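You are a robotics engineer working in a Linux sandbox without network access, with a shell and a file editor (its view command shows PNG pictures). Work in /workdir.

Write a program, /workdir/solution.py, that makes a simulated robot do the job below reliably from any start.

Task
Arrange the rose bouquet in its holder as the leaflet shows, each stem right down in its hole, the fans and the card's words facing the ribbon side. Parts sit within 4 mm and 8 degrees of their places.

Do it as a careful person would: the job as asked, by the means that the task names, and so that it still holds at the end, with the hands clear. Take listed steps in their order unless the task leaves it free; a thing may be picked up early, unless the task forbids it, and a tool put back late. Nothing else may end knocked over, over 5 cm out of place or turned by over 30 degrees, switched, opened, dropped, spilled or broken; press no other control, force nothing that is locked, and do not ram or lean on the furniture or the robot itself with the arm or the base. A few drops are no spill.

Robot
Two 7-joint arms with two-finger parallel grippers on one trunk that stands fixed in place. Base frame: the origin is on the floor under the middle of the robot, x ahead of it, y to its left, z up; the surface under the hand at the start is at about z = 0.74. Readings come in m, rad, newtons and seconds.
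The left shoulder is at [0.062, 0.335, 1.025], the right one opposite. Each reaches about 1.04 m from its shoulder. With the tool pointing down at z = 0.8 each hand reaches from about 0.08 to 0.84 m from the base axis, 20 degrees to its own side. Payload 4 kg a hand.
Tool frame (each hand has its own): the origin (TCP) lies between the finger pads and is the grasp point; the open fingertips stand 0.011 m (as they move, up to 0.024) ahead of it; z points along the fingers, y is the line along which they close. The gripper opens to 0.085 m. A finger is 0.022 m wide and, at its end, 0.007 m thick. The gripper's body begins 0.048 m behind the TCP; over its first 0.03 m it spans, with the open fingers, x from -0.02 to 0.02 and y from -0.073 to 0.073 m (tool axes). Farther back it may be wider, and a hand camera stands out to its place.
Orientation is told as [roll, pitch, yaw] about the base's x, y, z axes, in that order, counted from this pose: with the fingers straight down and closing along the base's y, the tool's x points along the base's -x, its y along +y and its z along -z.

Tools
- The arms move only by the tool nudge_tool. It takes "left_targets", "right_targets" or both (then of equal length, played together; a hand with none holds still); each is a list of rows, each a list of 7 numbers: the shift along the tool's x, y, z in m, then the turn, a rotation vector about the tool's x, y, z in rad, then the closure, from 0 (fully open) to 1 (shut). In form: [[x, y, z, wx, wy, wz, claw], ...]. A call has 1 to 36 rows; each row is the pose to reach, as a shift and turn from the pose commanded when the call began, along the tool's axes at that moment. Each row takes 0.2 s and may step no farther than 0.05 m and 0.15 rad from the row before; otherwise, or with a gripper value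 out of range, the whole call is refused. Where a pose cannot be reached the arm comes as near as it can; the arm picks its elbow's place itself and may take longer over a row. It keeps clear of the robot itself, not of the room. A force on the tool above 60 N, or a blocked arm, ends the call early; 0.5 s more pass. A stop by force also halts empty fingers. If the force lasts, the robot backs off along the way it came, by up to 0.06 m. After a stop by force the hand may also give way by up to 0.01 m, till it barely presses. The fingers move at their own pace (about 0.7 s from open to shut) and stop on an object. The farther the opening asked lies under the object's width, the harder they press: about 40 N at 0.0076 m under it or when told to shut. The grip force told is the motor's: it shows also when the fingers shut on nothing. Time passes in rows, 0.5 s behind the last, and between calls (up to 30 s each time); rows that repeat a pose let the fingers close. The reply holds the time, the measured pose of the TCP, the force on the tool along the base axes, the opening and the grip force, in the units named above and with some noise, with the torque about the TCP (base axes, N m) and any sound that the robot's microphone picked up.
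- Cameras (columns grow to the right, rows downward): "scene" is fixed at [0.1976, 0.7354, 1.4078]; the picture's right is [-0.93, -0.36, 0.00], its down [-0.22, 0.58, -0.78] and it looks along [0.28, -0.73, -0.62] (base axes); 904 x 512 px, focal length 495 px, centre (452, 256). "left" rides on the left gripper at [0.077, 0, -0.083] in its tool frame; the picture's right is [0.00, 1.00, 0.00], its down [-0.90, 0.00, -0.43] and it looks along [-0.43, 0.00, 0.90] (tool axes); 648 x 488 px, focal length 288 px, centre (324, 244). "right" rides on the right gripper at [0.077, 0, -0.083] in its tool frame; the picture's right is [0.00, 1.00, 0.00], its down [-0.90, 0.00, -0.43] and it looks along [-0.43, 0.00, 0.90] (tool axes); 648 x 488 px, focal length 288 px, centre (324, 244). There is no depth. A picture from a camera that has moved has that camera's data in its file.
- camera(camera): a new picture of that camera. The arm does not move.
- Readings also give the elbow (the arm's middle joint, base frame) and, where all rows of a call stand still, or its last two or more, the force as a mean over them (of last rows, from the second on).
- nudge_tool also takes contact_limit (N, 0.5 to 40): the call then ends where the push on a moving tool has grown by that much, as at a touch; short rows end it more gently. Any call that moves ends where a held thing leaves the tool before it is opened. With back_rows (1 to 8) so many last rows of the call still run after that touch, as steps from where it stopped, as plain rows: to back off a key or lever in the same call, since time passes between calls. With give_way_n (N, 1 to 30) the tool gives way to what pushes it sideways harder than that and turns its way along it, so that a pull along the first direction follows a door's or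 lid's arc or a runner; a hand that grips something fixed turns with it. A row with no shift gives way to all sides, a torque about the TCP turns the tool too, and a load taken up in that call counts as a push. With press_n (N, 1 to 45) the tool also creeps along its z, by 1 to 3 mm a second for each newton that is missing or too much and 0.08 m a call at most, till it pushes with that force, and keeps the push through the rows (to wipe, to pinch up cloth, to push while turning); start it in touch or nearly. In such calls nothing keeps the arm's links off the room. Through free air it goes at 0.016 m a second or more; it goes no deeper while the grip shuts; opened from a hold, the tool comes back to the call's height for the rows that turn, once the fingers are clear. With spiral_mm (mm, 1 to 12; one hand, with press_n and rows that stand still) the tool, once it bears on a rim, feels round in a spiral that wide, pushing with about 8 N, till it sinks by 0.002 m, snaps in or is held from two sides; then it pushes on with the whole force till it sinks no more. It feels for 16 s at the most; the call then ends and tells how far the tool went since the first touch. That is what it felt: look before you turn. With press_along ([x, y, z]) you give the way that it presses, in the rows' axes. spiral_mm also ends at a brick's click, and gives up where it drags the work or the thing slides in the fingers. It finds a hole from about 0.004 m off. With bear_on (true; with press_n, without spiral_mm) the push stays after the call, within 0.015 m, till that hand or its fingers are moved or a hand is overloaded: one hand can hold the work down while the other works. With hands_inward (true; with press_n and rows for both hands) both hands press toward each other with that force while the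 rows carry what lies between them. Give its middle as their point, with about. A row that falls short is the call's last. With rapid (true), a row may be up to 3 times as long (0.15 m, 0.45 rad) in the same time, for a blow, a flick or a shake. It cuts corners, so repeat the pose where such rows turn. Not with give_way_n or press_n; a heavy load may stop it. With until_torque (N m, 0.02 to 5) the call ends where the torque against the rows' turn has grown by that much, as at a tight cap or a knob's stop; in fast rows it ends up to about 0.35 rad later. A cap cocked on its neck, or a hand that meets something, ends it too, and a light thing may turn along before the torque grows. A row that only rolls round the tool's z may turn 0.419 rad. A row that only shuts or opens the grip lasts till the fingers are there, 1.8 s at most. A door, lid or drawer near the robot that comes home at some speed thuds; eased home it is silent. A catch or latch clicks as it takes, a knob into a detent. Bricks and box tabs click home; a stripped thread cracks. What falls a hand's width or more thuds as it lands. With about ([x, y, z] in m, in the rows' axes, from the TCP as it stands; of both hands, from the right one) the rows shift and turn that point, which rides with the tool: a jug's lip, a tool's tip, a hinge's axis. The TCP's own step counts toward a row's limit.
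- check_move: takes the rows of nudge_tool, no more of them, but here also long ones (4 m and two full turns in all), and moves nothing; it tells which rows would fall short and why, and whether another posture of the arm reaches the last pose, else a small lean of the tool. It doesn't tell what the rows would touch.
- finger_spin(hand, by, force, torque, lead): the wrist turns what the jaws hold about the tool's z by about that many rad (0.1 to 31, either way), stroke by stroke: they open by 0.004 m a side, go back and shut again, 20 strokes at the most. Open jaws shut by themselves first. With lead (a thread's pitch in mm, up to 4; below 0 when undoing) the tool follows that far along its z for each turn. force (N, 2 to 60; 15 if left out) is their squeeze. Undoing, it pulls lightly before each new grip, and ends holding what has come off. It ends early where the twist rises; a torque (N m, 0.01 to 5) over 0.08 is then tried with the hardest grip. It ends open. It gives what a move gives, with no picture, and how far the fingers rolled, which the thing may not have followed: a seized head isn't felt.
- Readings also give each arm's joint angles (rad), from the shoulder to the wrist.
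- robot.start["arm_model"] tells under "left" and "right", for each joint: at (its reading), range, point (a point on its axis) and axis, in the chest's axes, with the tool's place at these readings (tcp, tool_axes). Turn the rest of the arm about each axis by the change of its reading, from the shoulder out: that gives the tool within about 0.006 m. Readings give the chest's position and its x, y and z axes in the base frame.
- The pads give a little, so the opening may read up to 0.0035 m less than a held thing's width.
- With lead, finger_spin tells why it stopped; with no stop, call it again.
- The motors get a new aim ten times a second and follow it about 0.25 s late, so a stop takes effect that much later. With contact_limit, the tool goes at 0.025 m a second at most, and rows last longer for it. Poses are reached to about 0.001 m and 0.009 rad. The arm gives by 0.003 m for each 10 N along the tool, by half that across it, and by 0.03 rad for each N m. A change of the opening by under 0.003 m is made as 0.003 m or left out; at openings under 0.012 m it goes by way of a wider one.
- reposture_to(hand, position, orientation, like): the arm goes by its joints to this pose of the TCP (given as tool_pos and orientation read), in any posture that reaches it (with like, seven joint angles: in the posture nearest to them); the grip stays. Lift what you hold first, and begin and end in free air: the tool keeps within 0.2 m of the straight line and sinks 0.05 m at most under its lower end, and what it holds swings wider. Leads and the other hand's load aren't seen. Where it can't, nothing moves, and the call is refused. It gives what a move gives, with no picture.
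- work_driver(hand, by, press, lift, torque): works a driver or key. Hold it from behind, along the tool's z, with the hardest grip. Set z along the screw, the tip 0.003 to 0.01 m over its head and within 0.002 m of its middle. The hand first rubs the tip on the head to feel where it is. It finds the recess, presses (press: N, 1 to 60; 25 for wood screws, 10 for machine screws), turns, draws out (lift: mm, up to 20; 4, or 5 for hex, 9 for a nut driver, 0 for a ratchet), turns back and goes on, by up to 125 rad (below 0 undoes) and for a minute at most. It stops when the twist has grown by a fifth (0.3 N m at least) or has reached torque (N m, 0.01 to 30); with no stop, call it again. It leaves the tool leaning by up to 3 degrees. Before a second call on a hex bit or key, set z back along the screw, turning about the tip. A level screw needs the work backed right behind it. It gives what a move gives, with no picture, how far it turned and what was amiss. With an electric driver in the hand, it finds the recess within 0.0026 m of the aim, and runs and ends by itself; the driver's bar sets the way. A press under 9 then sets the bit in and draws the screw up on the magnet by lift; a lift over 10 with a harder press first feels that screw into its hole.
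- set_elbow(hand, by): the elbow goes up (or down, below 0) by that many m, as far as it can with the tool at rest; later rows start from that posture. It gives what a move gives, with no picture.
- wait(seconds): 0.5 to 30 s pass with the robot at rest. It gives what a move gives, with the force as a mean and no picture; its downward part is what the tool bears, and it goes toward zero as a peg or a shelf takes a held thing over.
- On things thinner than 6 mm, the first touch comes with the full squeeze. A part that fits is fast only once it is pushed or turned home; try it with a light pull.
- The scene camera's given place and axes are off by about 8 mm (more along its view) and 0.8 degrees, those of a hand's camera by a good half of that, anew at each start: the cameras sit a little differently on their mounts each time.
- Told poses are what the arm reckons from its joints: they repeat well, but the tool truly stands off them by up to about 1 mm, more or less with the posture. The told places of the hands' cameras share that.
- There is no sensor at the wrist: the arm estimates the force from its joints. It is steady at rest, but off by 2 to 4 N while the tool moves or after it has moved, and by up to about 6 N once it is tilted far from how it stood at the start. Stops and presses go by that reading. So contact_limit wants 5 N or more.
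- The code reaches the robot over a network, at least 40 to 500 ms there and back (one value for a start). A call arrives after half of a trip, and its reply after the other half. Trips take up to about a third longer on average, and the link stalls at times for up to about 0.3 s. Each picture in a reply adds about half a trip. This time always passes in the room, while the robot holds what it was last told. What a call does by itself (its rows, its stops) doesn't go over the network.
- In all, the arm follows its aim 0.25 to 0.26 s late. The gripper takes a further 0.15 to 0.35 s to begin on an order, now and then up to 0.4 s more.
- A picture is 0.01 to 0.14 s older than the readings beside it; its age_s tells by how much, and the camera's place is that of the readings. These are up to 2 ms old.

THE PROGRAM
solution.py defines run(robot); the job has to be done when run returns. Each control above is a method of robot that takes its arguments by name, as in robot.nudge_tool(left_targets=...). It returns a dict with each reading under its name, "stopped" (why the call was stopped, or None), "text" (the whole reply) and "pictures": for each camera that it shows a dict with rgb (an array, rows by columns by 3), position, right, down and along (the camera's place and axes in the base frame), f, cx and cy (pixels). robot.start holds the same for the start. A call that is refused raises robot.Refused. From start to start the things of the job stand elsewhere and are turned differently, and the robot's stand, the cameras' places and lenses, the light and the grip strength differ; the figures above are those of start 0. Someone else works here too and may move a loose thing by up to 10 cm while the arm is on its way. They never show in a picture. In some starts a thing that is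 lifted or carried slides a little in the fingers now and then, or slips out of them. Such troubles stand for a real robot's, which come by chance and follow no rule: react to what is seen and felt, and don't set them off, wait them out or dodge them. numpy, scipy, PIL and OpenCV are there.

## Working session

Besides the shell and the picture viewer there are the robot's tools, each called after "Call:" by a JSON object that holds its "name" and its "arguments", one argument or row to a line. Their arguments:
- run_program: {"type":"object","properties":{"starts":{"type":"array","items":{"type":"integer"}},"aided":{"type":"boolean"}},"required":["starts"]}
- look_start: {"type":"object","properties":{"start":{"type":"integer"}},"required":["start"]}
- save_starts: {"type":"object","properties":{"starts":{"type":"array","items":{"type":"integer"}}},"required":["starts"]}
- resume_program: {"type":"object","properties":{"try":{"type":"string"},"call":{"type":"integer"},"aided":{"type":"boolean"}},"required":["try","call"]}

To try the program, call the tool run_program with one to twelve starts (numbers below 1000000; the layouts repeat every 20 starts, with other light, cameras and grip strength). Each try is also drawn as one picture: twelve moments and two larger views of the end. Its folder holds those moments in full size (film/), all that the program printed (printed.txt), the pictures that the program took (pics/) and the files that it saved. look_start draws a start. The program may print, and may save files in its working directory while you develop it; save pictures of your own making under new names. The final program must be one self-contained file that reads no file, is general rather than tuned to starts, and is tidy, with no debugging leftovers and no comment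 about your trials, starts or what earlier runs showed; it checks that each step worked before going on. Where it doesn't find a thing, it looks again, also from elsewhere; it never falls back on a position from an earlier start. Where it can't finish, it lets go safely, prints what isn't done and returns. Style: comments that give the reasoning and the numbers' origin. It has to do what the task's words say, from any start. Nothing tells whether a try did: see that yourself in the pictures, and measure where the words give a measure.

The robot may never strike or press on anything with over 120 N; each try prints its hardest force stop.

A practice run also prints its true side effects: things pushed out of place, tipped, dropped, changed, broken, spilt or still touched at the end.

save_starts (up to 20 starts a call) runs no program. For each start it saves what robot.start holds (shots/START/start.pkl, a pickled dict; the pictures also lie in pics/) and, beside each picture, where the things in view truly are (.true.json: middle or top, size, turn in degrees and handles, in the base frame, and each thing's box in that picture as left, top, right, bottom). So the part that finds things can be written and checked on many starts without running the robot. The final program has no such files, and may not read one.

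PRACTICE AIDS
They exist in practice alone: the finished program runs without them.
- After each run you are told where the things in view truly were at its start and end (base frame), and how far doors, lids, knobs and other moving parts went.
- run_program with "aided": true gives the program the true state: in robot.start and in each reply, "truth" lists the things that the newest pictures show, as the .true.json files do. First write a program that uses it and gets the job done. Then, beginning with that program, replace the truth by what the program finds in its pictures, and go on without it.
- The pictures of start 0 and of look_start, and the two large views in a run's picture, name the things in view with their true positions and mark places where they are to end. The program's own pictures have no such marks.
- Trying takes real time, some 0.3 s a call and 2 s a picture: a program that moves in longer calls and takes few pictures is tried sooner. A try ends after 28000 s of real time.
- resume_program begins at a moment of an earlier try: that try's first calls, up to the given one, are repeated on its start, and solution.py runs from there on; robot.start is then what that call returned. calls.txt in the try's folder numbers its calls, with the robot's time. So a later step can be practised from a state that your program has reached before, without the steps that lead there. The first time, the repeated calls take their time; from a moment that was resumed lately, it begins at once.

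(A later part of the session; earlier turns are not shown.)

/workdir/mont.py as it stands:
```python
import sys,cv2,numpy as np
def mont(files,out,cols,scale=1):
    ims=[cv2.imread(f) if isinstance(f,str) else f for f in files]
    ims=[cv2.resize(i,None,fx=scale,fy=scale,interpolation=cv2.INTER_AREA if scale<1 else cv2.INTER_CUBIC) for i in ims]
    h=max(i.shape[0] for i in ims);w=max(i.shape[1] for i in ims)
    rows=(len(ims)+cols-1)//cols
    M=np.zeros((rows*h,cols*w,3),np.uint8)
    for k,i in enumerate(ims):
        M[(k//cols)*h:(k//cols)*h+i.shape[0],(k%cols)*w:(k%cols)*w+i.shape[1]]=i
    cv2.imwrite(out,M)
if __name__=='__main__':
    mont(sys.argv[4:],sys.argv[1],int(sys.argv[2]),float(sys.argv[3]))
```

View /workdir/tmp/r0.png

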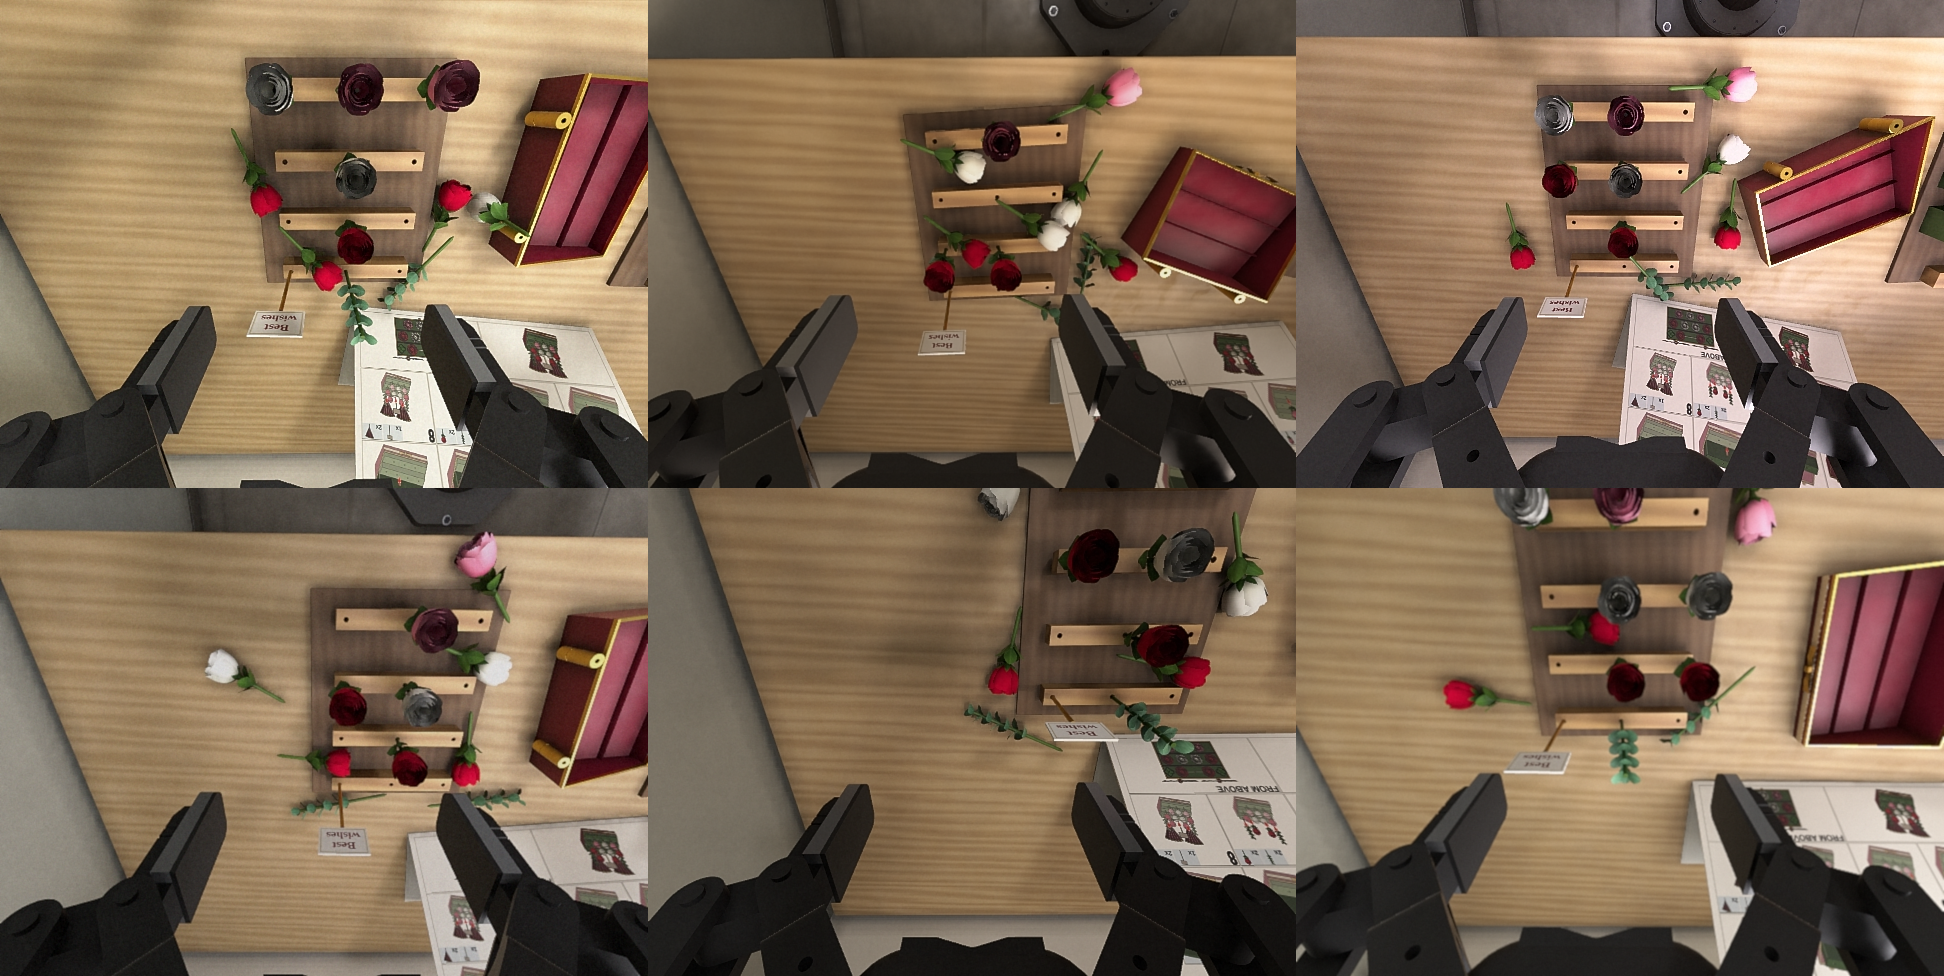

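View /workdir/tmp/l0.png

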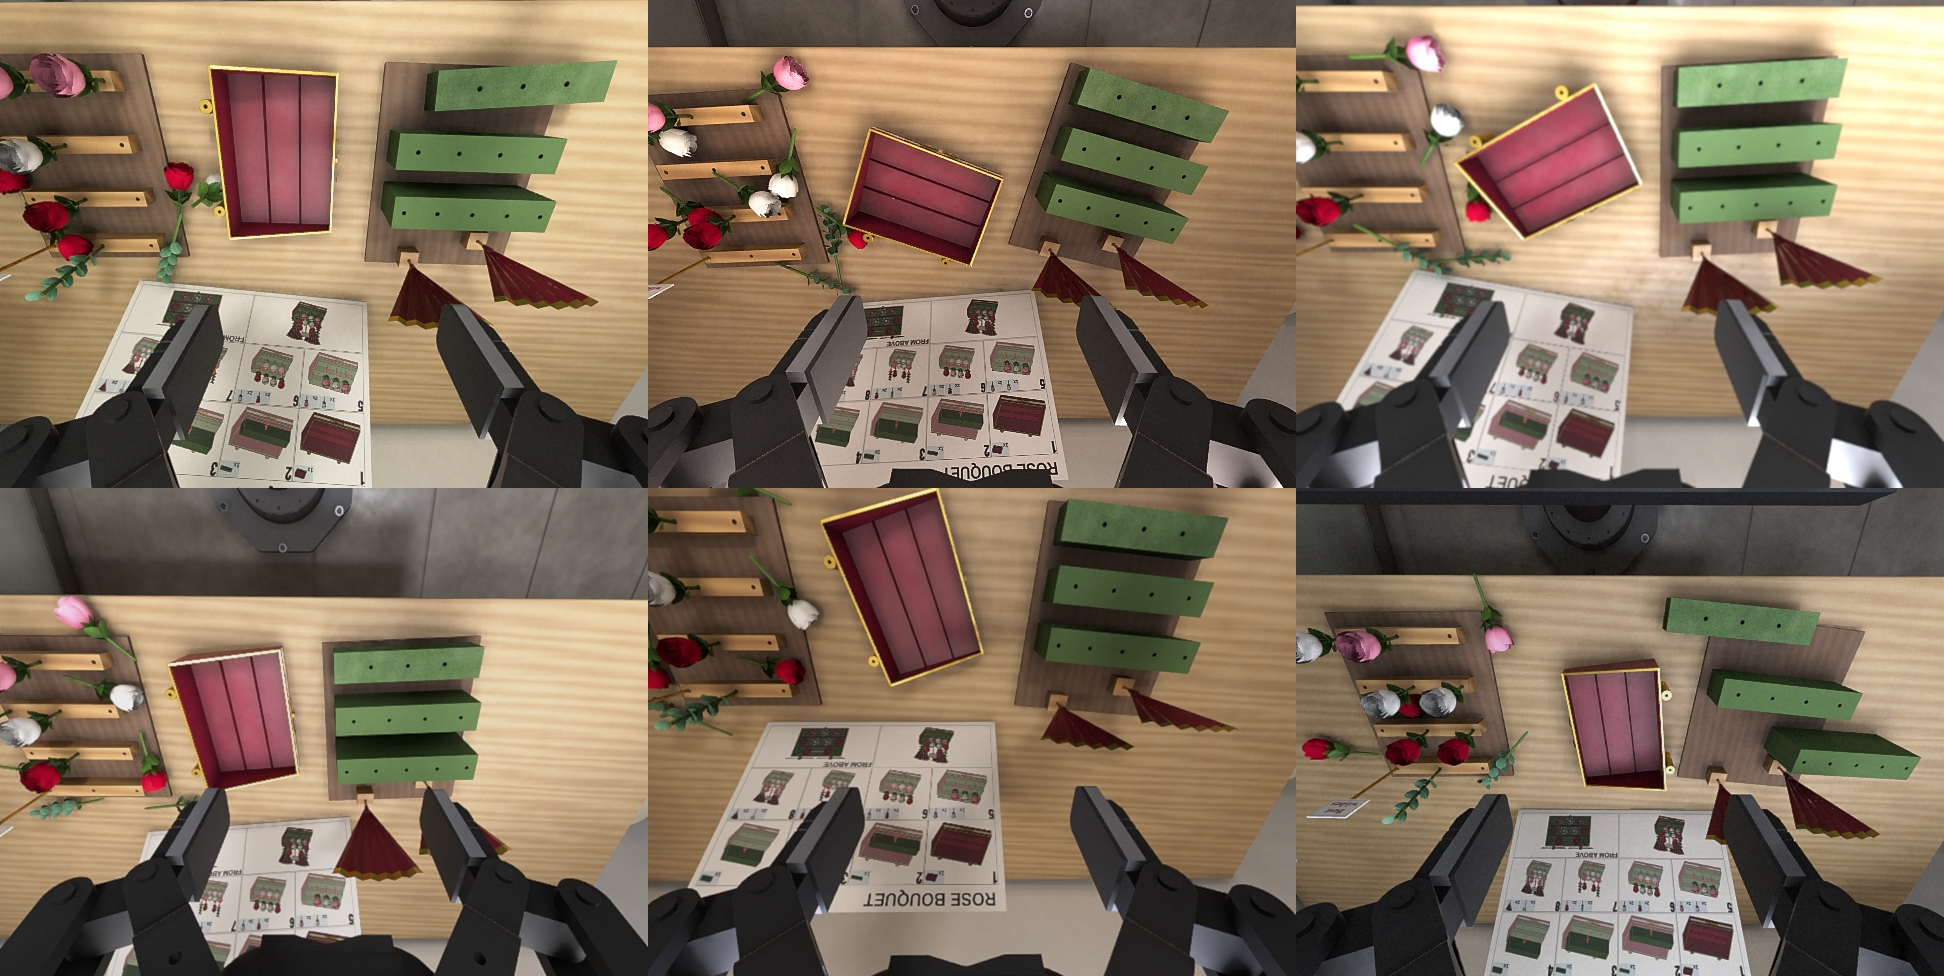

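```bash
cd /workdir; python3 mont.py tmp/r1.png 4 0.75 shots/{6,7,8,9,10,11,12,13,14,15,16,17,18,19}/pics/000_right.png
python3 mont.py tmp/l1.png 4 0.75 shots/{6,7,8,9,10,11,12,13,14,15,16,17,18,19}/pics/000_left.png
python3 - <<'E'
import json,glob,pickle
for s in range(20):
    T={}
    for c in ['scene','left','right']:
        for t in json.load(open(f'shots/{s}/pics/000_{c}.true.json'))['things']:
            T[(t['name'],tuple(t['centre']))]=t
    d=pickle.load(open(f'shots/{s}/start.pkl','rb'))
    h=[t for t in T.values() if 'holder' in t['name']][0]
    print(s,'H',h['centre'],h['yaw'],'strips',[(t['centre'][:2],t['yaw'],t['tilt']) for t in T.values() if 'strip' in t['name']],'rose tilts',[t['tilt'] for t in T.values() if 'rose' in t['name']],'euc',[t['tilt'] for t in T.values() if 'euc' in t['name']],'card',[(t['centre'],t['yaw'],t['tilt']) for t in T.values() if 'card' in t['name']], d['chest position'])
E
```

```text
0 H [0.446, 0.008, 0.775] 178.0 strips [([0.357, 0.318], 93.0, 0), ([0.433, 0.273], -92.0, 0), ([0.507, 0.271], -92.0, 0)] rose tilts [2, 2, 2, 180, 2, 83, 84, 2, 79] euc [101, 5] card [([0.576, -0.36, 0.828], -90.0, 3)] [0.0, 0.0, 1.0247]
1 H [0.531, -0.079, 0.775] -110.0 strips [([0.388, 0.252], -104.0, 0), ([0.459, 0.234], -104.0, 0), ([0.531, 0.215], -104.0, 0)] rose tilts [86, 2, 111, 87, 80, 74, 88, 5, 3] euc [92, 92] card [([0.633, -0.477, 0.828], -87.0, 2)] [0.0, -0.0001, 1.0246]
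2 H [0.459, -0.029, 0.775] 116.0 strips [([0.351, 0.248], -87.0, 0), ([0.425, 0.252], -87.0, 0), ([0.499, 0.256], -87.0, 0)] rose tilts [98, 2, 2, 84, 2, 2, 85, 2, 83] euc [88, 113] card [([0.576, -0.408, 0.828], -90.0, 2)] [-0.0, -0.0, 1.0245]
3 H [0.544, -0.001, 0.775] -175.0 strips [([0.446, 0.253], -87.0, 0), ([0.52, 0.256], -87.0, 0), ([0.594, 0.26], -87.0, 0)] rose tilts [84, 2, 83, 89, 2, 2, 83, 2, 83] euc [92, 92] card [([0.676, -0.359, 0.828], -90.0, 2)] [-0.0001, -0.0001, 1.0248]
4 H [0.388, -0.081, 0.775] -163.0 strips [([0.307, 0.232], -95.0, 0), ([0.381, 0.226], -95.0, 0), ([0.455, 0.219], -95.0, 0)] rose tilts [83, 2, 83, 98, 2, 2, 83, 2, 83] euc [92, 3] card [([0.526, -0.46, 0.828], -90.0, 3)] [-0.0001, 0.0, 1.0248]
5 H [0.495, 0.103, 0.775] 7.0 strips [([0.32, 0.271], 85.0, 0), ([0.427, 0.353], -96.0, 0), ([0.528, 0.471], 84.0, 4)] rose tilts [85, 2, 2, 2, 2, 85, 2, 4, 83] euc [93, 3] card [([0.571, -0.309, 0.828], -89.0, 3)] [0.0, 0.0001, 1.0247]
6 H [0.522, -0.076, 0.775] -162.0 strips [([0.404, 0.219], -98.0, 0), ([0.477, 0.176], 87.0, 0), ([0.551, 0.2], -98.0, 0)] rose tilts [89, 2, 88, 89, 2, 100, 83, 2, 2] euc [92, 92] card [([0.626, -0.459, 0.828], -90.0, 2)] [0.0002, -0.0001, 1.0248]
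7 H [0.456, -0.069, 0.775] 164.0 strips [([0.318, 0.169], -86.0, 0), ([0.412, 0.196], -92.0, 0), ([0.492, 0.289], 88.0, 0)] rose tilts [96, 83, 2, 3, 4, 2, 5, 170, 105] euc [85, 101] card [([0.587, -0.413, 0.828], -89.0, 3)] [0.0001, -0.0002, 1.0246]
8 H [0.46, 0.063, 0.775] 10.0 strips [([0.343, 0.341], -89.0, 0), ([0.417, 0.341], -89.0, 0), ([0.491, 0.342], -89.0, 0)] rose tilts [83, 2, 2, 85, 2, 2, 2, 4, 148] euc [2, 2] card [([0.59, -0.332, 0.828], -84.0, 2)] [-0.0002, -0.0, 1.0249]
9 H [0.487, 0.152, 0.775] 3.0 strips [([0.311, 0.429], 101.0, 10), ([0.428, 0.397], -89.0, 0), ([0.502, 0.398], -89.0, 0)] rose tilts [87, 85, 85, 2, 4, 90, 84, 2, 90] euc [92, 2] card [([0.581, -0.26, 0.828], -90.0, 2)] [-0.0001, -0.0, 1.0249]
10 H [0.418, -0.008, 0.775] -82.0 strips [([0.335, 0.288], -94.0, 0), ([0.408, 0.313], 94.0, 0), ([0.483, 0.278], -94.0, 0)] rose tilts [2, 2, 2, 2, 2, 88, 83, 2, 83] euc [92, 3] card [([0.586, -0.373, 0.828], -86.0, 3)] [-0.0001, -0.0, 1.0247]
11 H [0.374, 0.09, 0.775] -5.0 strips [([0.271, 0.437], -92.0, 0), ([0.367, 0.443], -101.0, 0), ([0.439, 0.429], -101.0, 0)] rose tilts [2, 2, 2, 2, 2, 2, 105, 85, 88] euc [92, 92] card [([0.526, -0.259, 0.828], -90.0, 3)] [-0.0002, -0.0001, 1.025]
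12 H [0.52, 0.119, 0.775] 7.0 strips [([0.393, 0.397], -90.0, 0), ([0.466, 0.381], 91.0, 0), ([0.541, 0.397], -90.0, 0)] rose tilts [84, 2, 2, 2, 2, 87, 2, 4, 85] euc [92, 117] card [([0.63, -0.258, 0.828], -89.0, 3)] [0.0001, -0.0, 1.0247]
13 H [0.428, 0.035, 0.775] -161.0 strips [([0.347, 0.346], -100.0, 0), ([0.42, 0.333], -100.0, 0), ([0.493, 0.32], -100.0, 0)] rose tilts [83, 2, 89, 84, 2, 2, 2, 2, 2] euc [79, 3] card [([0.582, -0.404, 0.828], -92.0, 3)] [-0.0001, 0.0001, 1.0247]
14 H [0.481, 0.008, 0.775] -89.0 strips [([0.326, 0.237], 83.0, 0), ([0.413, 0.315], -90.0, 0), ([0.487, 0.316], -90.0, 0)] rose tilts [87, 2, 2, 85, 2, 85, 2, 2, 89] euc [92, 92] card [([0.576, -0.36, 0.828], -90.0, 3)] [-0.0002, 0.0001, 1.0248]
15 H [0.534, 0.081, 0.775] -98.0 strips [([0.413, 0.363], -91.0, 0), ([0.487, 0.362], -91.0, 0), ([0.561, 0.361], -91.0, 0)] rose tilts [83, 2, 100, 85, 2, 79, 84, 84, 83] euc [92, 92] card [([0.626, -0.31, 0.828], -90.0, 3)] [0.0, 0.0001, 1.0247]
16 H [0.528, -0.013, 0.775] -89.0 strips [([0.382, 0.217], 83.0, 0), ([0.459, 0.266], -97.0, 0), ([0.546, 0.297], 89.0, 0)] rose tilts [89, 2, 83, 83, 2, 2, 84, 2, 77] euc [92, 3] card [([0.626, -0.41, 0.828], -90.0, 3)] [-0.0, -0.0, 1.0247]
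17 H [0.507, 0.062, 0.775] -86.0 strips [([0.388, 0.337], -91.0, 0), ([0.462, 0.336], -91.0, 0), ([0.536, 0.334], -91.0, 0)] rose tilts [84, 2, 2, 2, 5, 180, 87, 111, 89] euc [92, 75] card [([0.626, -0.309, 0.828], -90.0, 2)] [0.0, 0.0001, 1.0249]
18 H [0.447, -0.082, 0.775] -180.0 strips [([0.279, 0.297], -85.0, 0), ([0.365, 0.201], -88.0, 0), ([0.439, 0.203], -88.0, 0)] rose tilts [84, 2, 2, 74, 3, 13, 2, 2, 83] euc [92, 90] card [([0.534, -0.462, 0.828], -88.0, 3)] [0.0, 0.0002, 1.0247]
19 H [0.54, 0.024, 0.775] -81.0 strips [([0.377, 0.253], 94.0, 0), ([0.468, 0.302], -92.0, 0), ([0.542, 0.299], -92.0, 0)] rose tilts [84, 2, 89, 87, 3, 3, 101, 2, 2] euc [87, 2] card [([0.637, -0.349, 0.828], -91.0, 2)] [-0.0, 0.0, 1.0247]
```

View /workdir/tmp/r1.png

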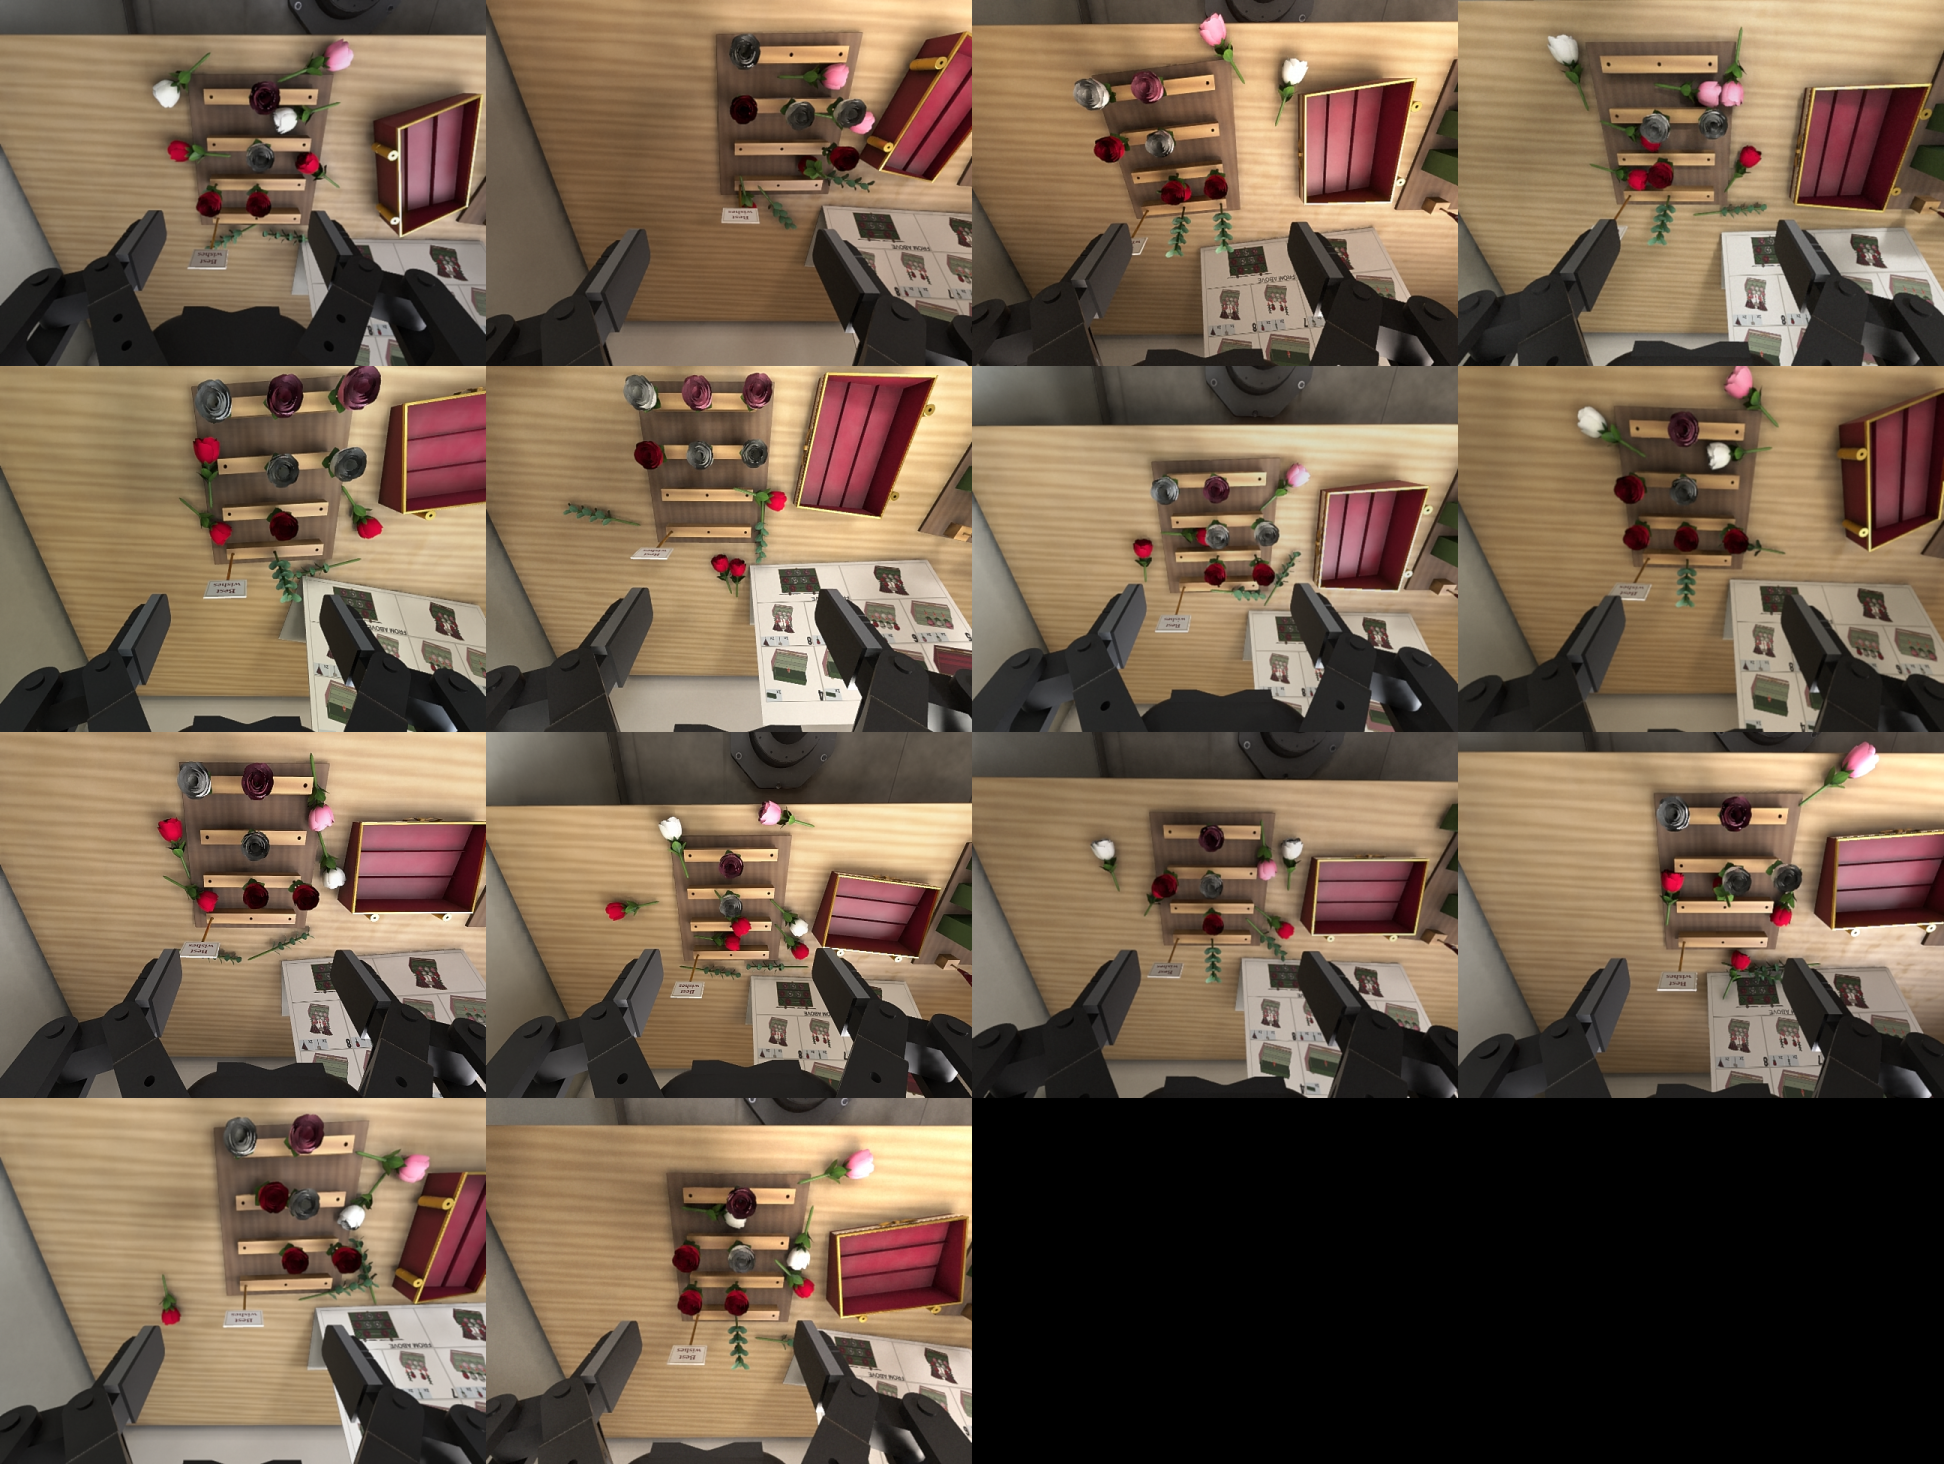

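View /workdir/tmp/l1.png

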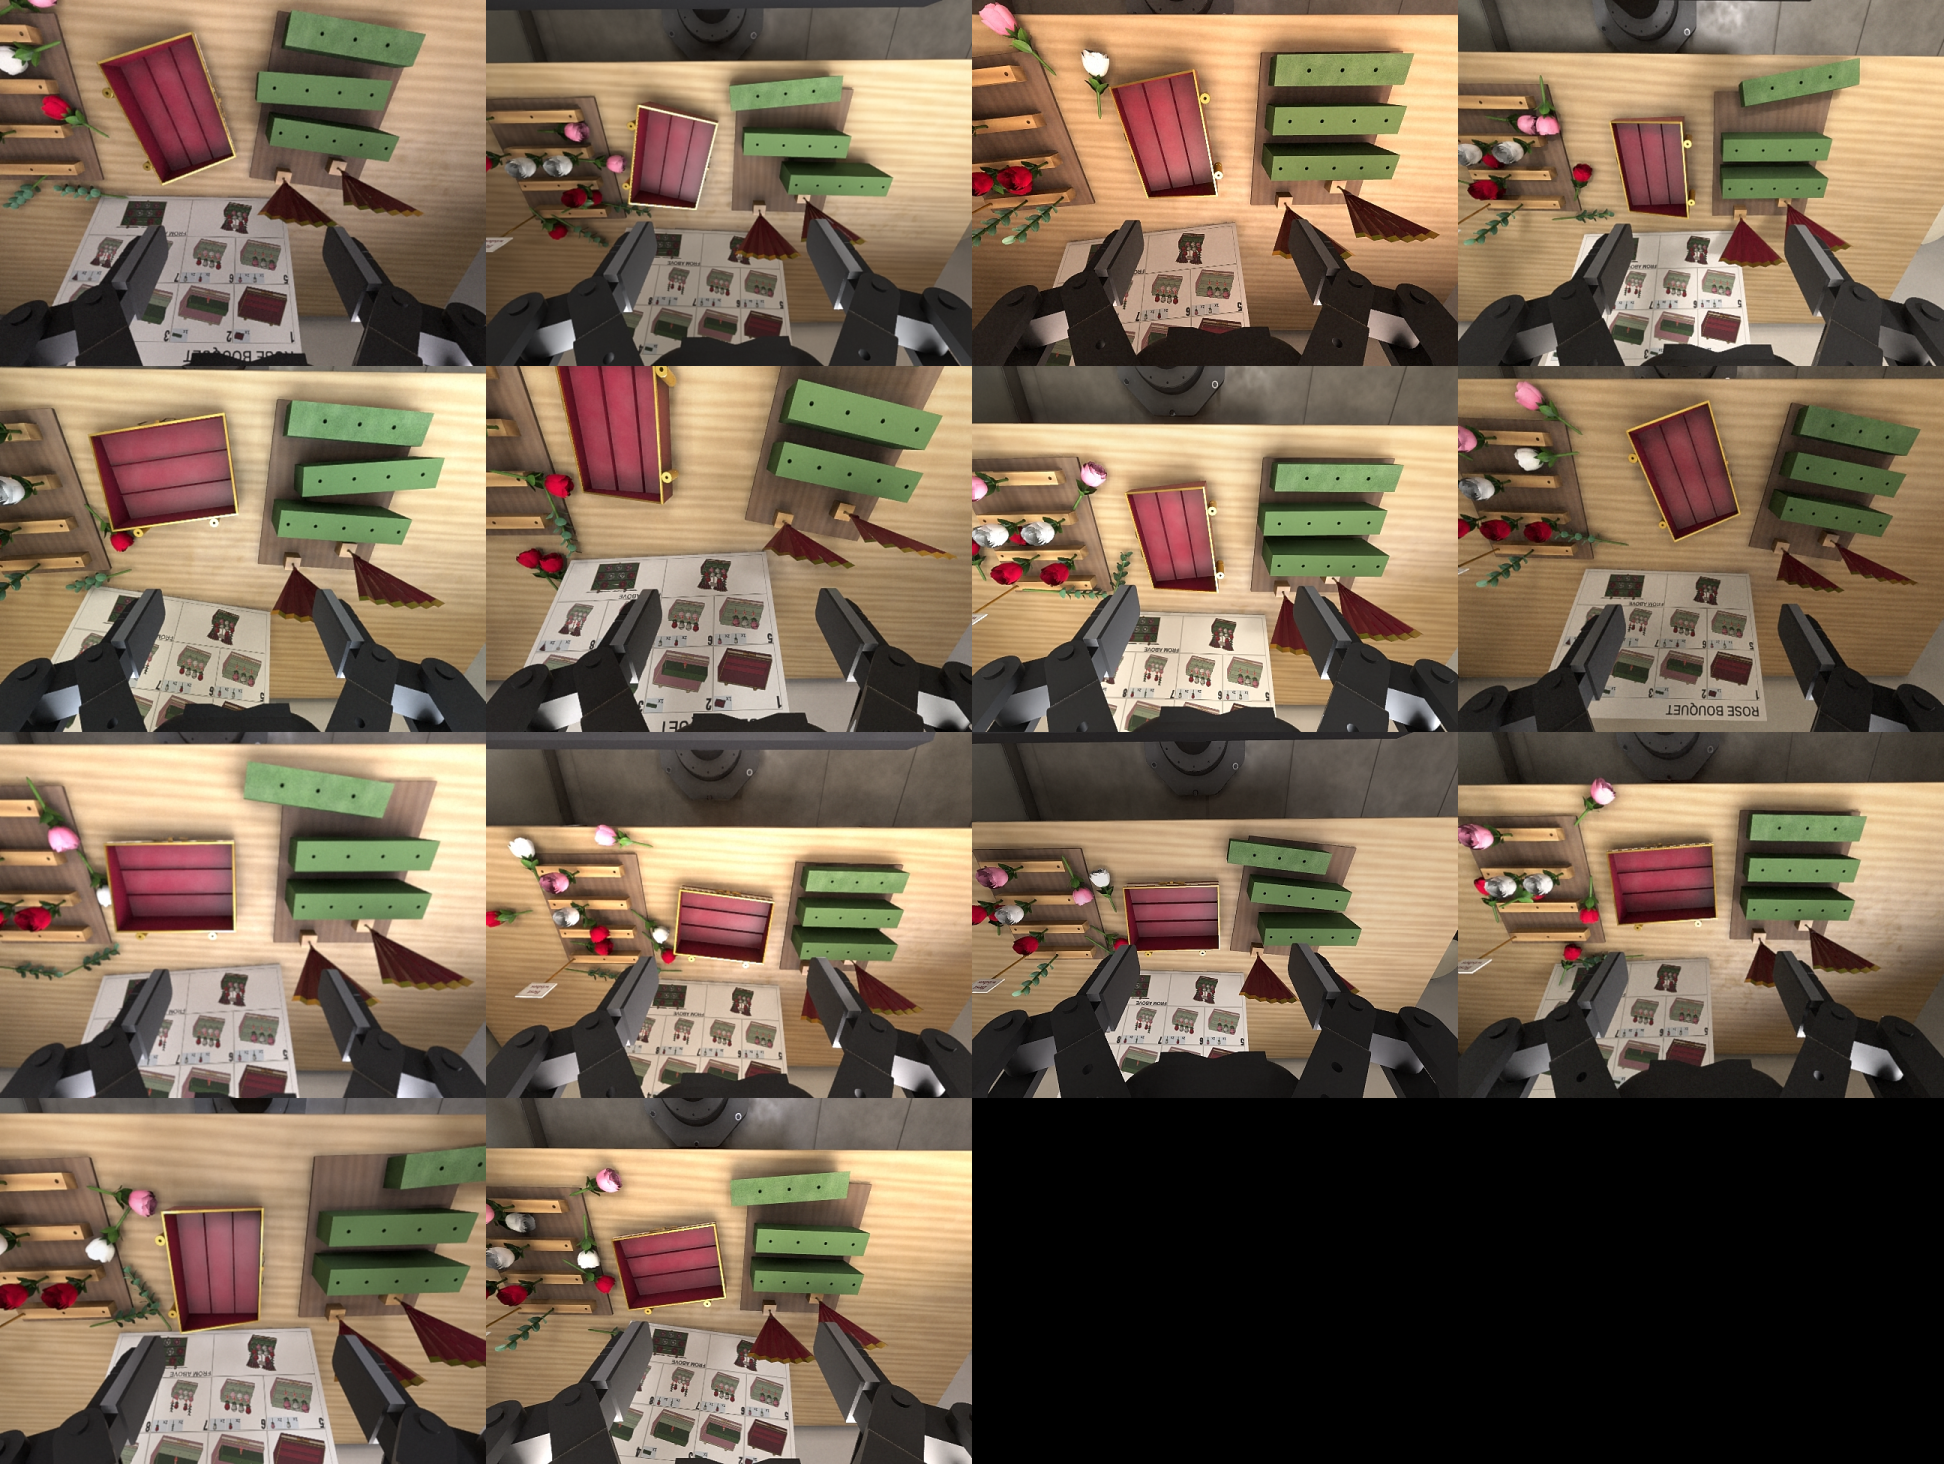

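```bash
cd /workdir; cat > solution.py <<'E'
import numpy as np, pickle, os, sys
from scipy.spatial.transform import Rotation as Rot
R0=np.diag([-1.,1,-1])
def ori(rpy): return Rot.from_euler('xyz',rpy).as_matrix()@R0
CAM_P=np.array([0.077,0,-0.083])
class Bot:
    def __init__(s,robot):
        s.r=robot; s.last=robot.start; s.claw={'left':0.,'right':0.}
    def pose(s,h): return np.array(s.last[h+'_tool_pos']),ori(s.last[h+'_orientation'])
    def go(s,h,p,R,claw=None,**kw):
        p0,Ra=s.pose(h)
        if claw is not None: s.claw[h]=claw
        d=Ra.T@(np.array(p)-p0); w=Rot.from_matrix(Ra.T@R).as_rotvec()
        n=int(max(2,np.ceil(np.linalg.norm(d)/0.04),np.ceil(np.linalg.norm(w)/0.14)))
        rows=[[*map(float,d*k/n),*map(float,w*k/n),s.claw[h]] for k in range(1,n+1)]
        s.last=s.r.nudge_tool(**{h+'_targets':rows},**kw)
        return s.last
def run(robot):
    b=Bot(robot)
    print(os.getcwd(), sys.version, [m for m in dir(robot) if m[0]!='_'])
    print(robot.start.keys())
    print(robot.start.get('truth'))
    r=b.go('right',[0.4,-0.45,1.1],ori([0,0,0]))
    print(r['text'], r.keys(), list(r['pictures']))
    for p,pitch in [([0.6,-0.03,1.0],-0.3),([0.66,0.03,0.98],-0.3),([0.66,-0.1,0.98],-0.3),([0.62,-0.12,0.9],-0.3),([0.62,0.02,0.9],-0.3)]:
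        r=b.go('left',p,ori([0,pitch,0]))
        print(r['text'])
        r=robot.camera(camera='left')
        print(r['text'],r.keys())
    r=robot.check_move(left_targets=[[0,0,0.6,0,0,0,0],[0,0,0,0,0,3,0]])
    print(r)
E
```

```text
(no output)
```

Call:
{"name": "run_program", "arguments": {
  "starts": [0],
  "aided": true
}}

```text
start 0: the program ran to its end; ended at 14 s after 12 calls; force stops 0; side effects: none; picture: runs/003_start0/film.png
truly, at the start (base frame, m): bouquet holder middle [0.446, 0.008, 0.775], turned 178.0 degrees; low foam strip middle [0.357, 0.318, 0.77], turned 93.0 degrees; medium foam strip middle [0.433, 0.273, 0.78], turned -92.0 degrees; tall foam strip middle [0.507, 0.271, 0.79], turned -92.0 degrees; short rose middle [0.348, -0.2, 0.802], turned -90.0 degrees; short rose middle [0.35, -0.28, 0.802], turned -90.0 degrees; short rose middle [0.35, -0.358, 0.802], turned -90.0 degrees; short rose middle [0.491, -0.09, 0.794], turned -10.0 degrees; short rose middle [0.427, -0.28, 0.802], turned -90.0 degrees; short rose middle [0.438, -0.402, 0.763], turned 116.0 degrees; short rose middle [0.509, -0.15, 0.756], turned -45.0 degrees; short rose middle [0.503, -0.278, 0.802], turned -90.0 degrees; short rose middle [0.545, -0.334, 0.786], turned 94.0 degrees; eucalyptus sprig middle [0.589, -0.175, 0.766], turned 55.0 degrees; eucalyptus sprig middle [0.582, -0.276, 0.827], turned -92.0 degrees; card pick middle [0.576, -0.36, 0.828], turned -90.0 degrees
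truly, at the end (base frame, m): bouquet holder middle [0.446, 0.008, 0.775], turned 178.0 degrees; low foam strip middle [0.357, 0.318, 0.77], turned 93.0 degrees; medium foam strip middle [0.433, 0.273, 0.78], turned -92.0 degrees; tall foam strip middle [0.507, 0.271, 0.79], turned -92.0 degrees; short rose middle [0.348, -0.2, 0.802], turned -90.0 degrees; short rose middle [0.35, -0.28, 0.802], turned -90.0 degrees; short rose middle [0.35, -0.358, 0.802], turned -90.0 degrees; short rose middle [0.491, -0.09, 0.794], turned -10.0 degrees; short rose middle [0.427, -0.28, 0.802], turned -90.0 degrees; short rose middle [0.438, -0.402, 0.763], turned 116.0 degrees; short rose middle [0.509, -0.15, 0.756], turned -45.0 degrees; short rose middle [0.503, -0.278, 0.802], turned -90.0 degrees; short rose middle [0.545, -0.334, 0.786], turned 94.0 degrees; eucalyptus sprig middle [0.589, -0.175, 0.766], turned 55.0 degrees; eucalyptus sprig middle [0.582, -0.276, 0.827], turned -92.0 degrees; card pick middle [0.576, -0.36, 0.828], turned -90.0 degrees
all short': 'row 1, 2 (row 1: joint 4 at its end (1 is at the shoulder); short by 0.131 m and 0.0 rad; another posture of the arm reaches the last pose)', 'truth': [{'name': 'bouquet holder', 'centre': [0.446, 0.008, 0.775], 'size': [0.217, 0.166, 0.07], 'yaw': 178.0, 'tilt': 0, 'foot_top_z': [0.74, 0.81]}, {'name': 'low foam strip', 'centre': [0.357, 0.318, 0.77], 'size': [0.208, 0.044, 0.044], 'yaw': 93.0, 'tilt': 0, 'foot_top_z': [0.748, 0.792]}, {'name': 'medium foam strip', 'centre': [0.433, 0.273, 0.78], 'size': [0.208, 0.044, 0.064], 'yaw': -92.0, 'tilt': 0, 'foot_top_z': [0.748, 0.812]}, {'name': 'tall foam strip', 'centre': [0.507, 0.271, 0.79], 'size': [0.208, 0.044, 0.084], 'yaw': -92.0, 'tilt': 0, 'foot_top_z':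 [0.748, 0.832]}, {'name': 'short rose', 'centre': [0.348, -0.2, 0.802], 'size': [0.042, 0.041, 0.108], 'yaw': -90.0, 'tilt': 2, 'foot_top_z': [0.747, 0.857]}, {'name': 'short rose', 'centre': [0.35, -0.28, 0.802], 'size': [0.042, 0.041, 0.108], 'yaw': -90.0, 'tilt': 2, 'foot_top_z': [0.747, 0.857]}, {'name': 'short rose', 'centre': [0.35, -0.358, 0.802], 'size': [0.042, 0.041, 0.108], 'yaw': -90.0, 'tilt': 2, 'foot_top_z': [0.747, 0.857]}, {'name': 'short rose', 'centre': [0.491, -0.09, 0.794], 'size': [0.042, 0.041, 0.108], 'yaw': -10.0, 'tilt': 180, 'foot_top_z': [0.74, 0.848]}, {'name': 'short rose', 'centre': [0.427, -0.28, 0.802], 'size': [0.042, 0.041, 0.108], 'yaw': -90.0, 'tilt': 2, 'foot_top_z': [0.747, 0.857]}, {'name': 'short rose', 'centre': [0.438, -0.402, 0.763], 'size': [0.042, 0.041, 0.108], 'yaw': 116.0, 'tilt': 83, 'foot_top_z': [0.729, 0.797]}, {'name': 'short rose', 'centre': [0.509, -0.15, 0.756], 'size': [0.042, 0.041, 0.108], 'yaw': -45.0, 'tilt': 84, 'foot_top_z': [0.728, 0.784]}, {'name': 'short rose', 'centre': [0.503, -0.278, 0.802], 'size': [0.042, 0.041, 0.108], 'yaw': -90.0, 'tilt': 2, 'foot_top_z': [0.747, 0.857]}, {'name': 'short rose', 'centre': [0.545, -0.334, 0.786], 'size': [0.042, 0.041, 0.108], 'yaw': 94.0, 'tilt': 79, 'foot_top_z': [0.751, 0.821]}, {'name': 'eucalyptus sprig', 'centre': [0.589, -0.175, 0.766], 'size': [0.038, 0.036, 0.158], 'yaw': 55.0, 'tilt': 101, 'foot_top_z': [0.726, 0.805]}, {'name': 'eucalyptus sprig', 'centre': [0.582, -0.276, 0.827], 'size': [0.038, 0.036, 0.158], 'yaw': -92.0, 'tilt': 5, 'foot_top_z': [0.746, 0.907]}, {'name': 'card pick', 'centre': [0.576, -0.36, 0.828], 'size': [0.056, 0.005, 0.16], 'yaw': -90.0, 'tilt': 3, 'foot_top_z': [0.747, 0.909]}], 'pictures': {}}
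```

```bash
cd /workdir; ls -R runs/003_start0 | head -80; cut -c1-600 runs/003_start0/printed.txt | grep -v -E "^(left|right)_(wrist|moment|grip|grasp|elbow|joint)|^chest" | head -90; cat runs/003_start0/calls.txt | cut -c1-200
```

```text
runs/003_start0:
calls.txt
film
film.png
pics
printed.txt
solution.py

runs/003_start0/film:
00_0s.png
01_0s.png
02_6s.png
03_6s.png
04_6s.png
05_6s.png
06_13s.png
07_13s.png
08_13s.png
09_13s.png
10_14s.png
11_14s.png

runs/003_start0/pics:
000_left.json
000_left.png
000_right.json
000_right.png
000_scene.json
000_scene.png
003_left.json
003_left.png
006_left.json
006_left.png
008_left.json
008_left.png
010_left.json
010_left.png
013_left.json
013_left.png
/workdir/runs/003_start0 3.13.15 (main, Aug  5 2026, 12:25:43) [GCC 15.3.0] ['Refused', 'start']
dict_keys(['stopped', 'text', 't', 'left_tool_pos', 'left_orientation', 'left_wrist_force', 'left_moment', 'left_gripper_width', 'left_grasp_force', 'left_joint angles', 'left_elbow', 'right_tool_pos', 'right_orientation', 'right_wrist_force', 'right_moment', 'right_gripper_width', 'right_grasp_force', 'right_joint angles', 'right_elbow', 'chest position', 'chest axes', 'truth', 'pictures', 'arm_model'])
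[{'name': 'bouquet holder', 'centre': [0.446, 0.008, 0.775], 'size': [0.217, 0.166, 0.07], 'yaw': 178.0, 'tilt': 0, 'foot_top_z': [0.74, 0.81]}, {'name': 'low foam strip', 'centre': [0.357, 0.318, 0.77], 'size': [0.208, 0.044, 0.044], 'yaw': 93.0, 'tilt': 0, 'foot_top_z': [0.748, 0.792]}, {'name': 'medium foam strip', 'centre': [0.433, 0.273, 0.78], 'size': [0.208, 0.044, 0.064], 'yaw': -92.0, 'tilt': 0, 'foot_top_z': [0.748, 0.812]}, {'name': 'tall foam strip', 'centre': [0.507, 0.271, 0.79], 'size': [0.208, 0.044, 0.084], 'yaw': -92.0, 'tilt': 0, 'foot_top_z': [0.748, 0.832]}, {'name': 'shor
t: 1.6
left_tool_pos: [0.453, 0.0791, 1.1128]
left_orientation: [0.0, 0.0, 0.002]
right_tool_pos: [0.3991, -0.4506, 1.0999]
right_orientation: [0.005, -0.003, 0.0]
right joints allow a turn about the tool's z of: [6.283, -0.698]
t: 3.5
left_tool_pos: [0.6001, -0.0308, 1.0003]
left_orientation: [0.0, -0.298, -0.005]
right_tool_pos: [0.3996, -0.4502, 1.0998]
right_orientation: [0.0, -0.002, 0.0]
left joints allow a turn about the tool's z of: [0.873, -6.109]
taken dict_keys(['stopped', 'text', 'taken', 'truth', 'pictures'])
t: 6.3
left_tool_pos: [0.6597, 0.0298, 0.9807]
left_orientation: [-0.002, -0.3, 0.003]
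right_tool_pos: [0.3996, -0.4502, 1.0998]
right_orientation: [0.0, -0.002, 0.0]
left joints allow a turn about the tool's z of: [0.698, -6.109]
taken dict_keys(['stopped', 'text', 'taken', 'truth', 'pictures'])
t: 8.3
left_tool_pos: [0.6605, -0.0989, 0.9791]
left_orientation: [0.002, -0.3, 0.005]
right_tool_pos: [0.3996, -0.45, 1.0999]
right_orientation: [0.0, -0.002, 0.0]
left joints allow a turn about the tool's z of: [0.698, -5.585]
taken dict_keys(['stopped', 'text', 'taken', 'truth', 'pictures'])
t: 10.3
left_tool_pos: [0.6204, -0.1208, 0.9015]
left_orientation: [0.0, -0.304, -0.003]
right_tool_pos: [0.3996, -0.4502, 1.0998]
right_orientation: [0.0, -0.002, 0.0]
left joints allow a turn about the tool's z of: [0.873, -5.76]
taken dict_keys(['stopped', 'text', 'taken', 'truth', 'pictures'])
t: 13.1
left_tool_pos: [0.62, 0.02, 0.8972]
left_orientation: [0.0, -0.298, -0.005]
right_tool_pos: [0.3997, -0.4502, 1.0998]
right_orientation: [0.0, -0.002, 0.0]
left joints allow a turn about the tool's z of: [1.047, -6.283]
taken dict_keys(['stopped', 'text', 'taken', 'truth', 'pictures'])
{'stopped': None, 'text': 'left hand would fall short: row 1, 2 (row 1: joint 4 at its end (1 is at the shoulder); short by 0.131 m and 0.0 rad; another posture of the arm reaches the last pose)', 'left hand would fall short': 'row 1, 2 (row 1: joint 4 at its end (1 is at the shoulder); short by 0.131 m and 0.0 rad; another posture of the arm reaches the last pose)', 'truth': [{'name': 'bouquet holder', 'centre': [0.446, 0.008, 0.775], 'size': [0.217, 0.166, 0.07], 'yaw': 178.0, 'tilt': 0, 'foot_top_z': [0.74, 0.81]}, {'name': 'low foam strip', 'centre': [0.357, 0.318, 0.77], 'size': [0.208, 0
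1 1.6 s nudge_tool
2 3.5 s nudge_tool
3 3.9 s camera
4 6.3 s nudge_tool
5 6.6 s camera
6 8.3 s nudge_tool
7 8.7 s camera
8 10.3 s nudge_tool
9 10.6 s camera
10 13.1 s nudge_tool
11 13.4 s camera
12 13.8 s check_move
```

```bash
cd /workdir; python3 - <<'E'
import cv2
from mont import mont
ims=[cv2.imread(f'runs/003_start0/pics/{n}_left.png')[::-1,::-1] for n in ['006','008','010','013']]
mont(ims,'tmp/a.png',2,1.5)
E
```

```text
(no output)
```

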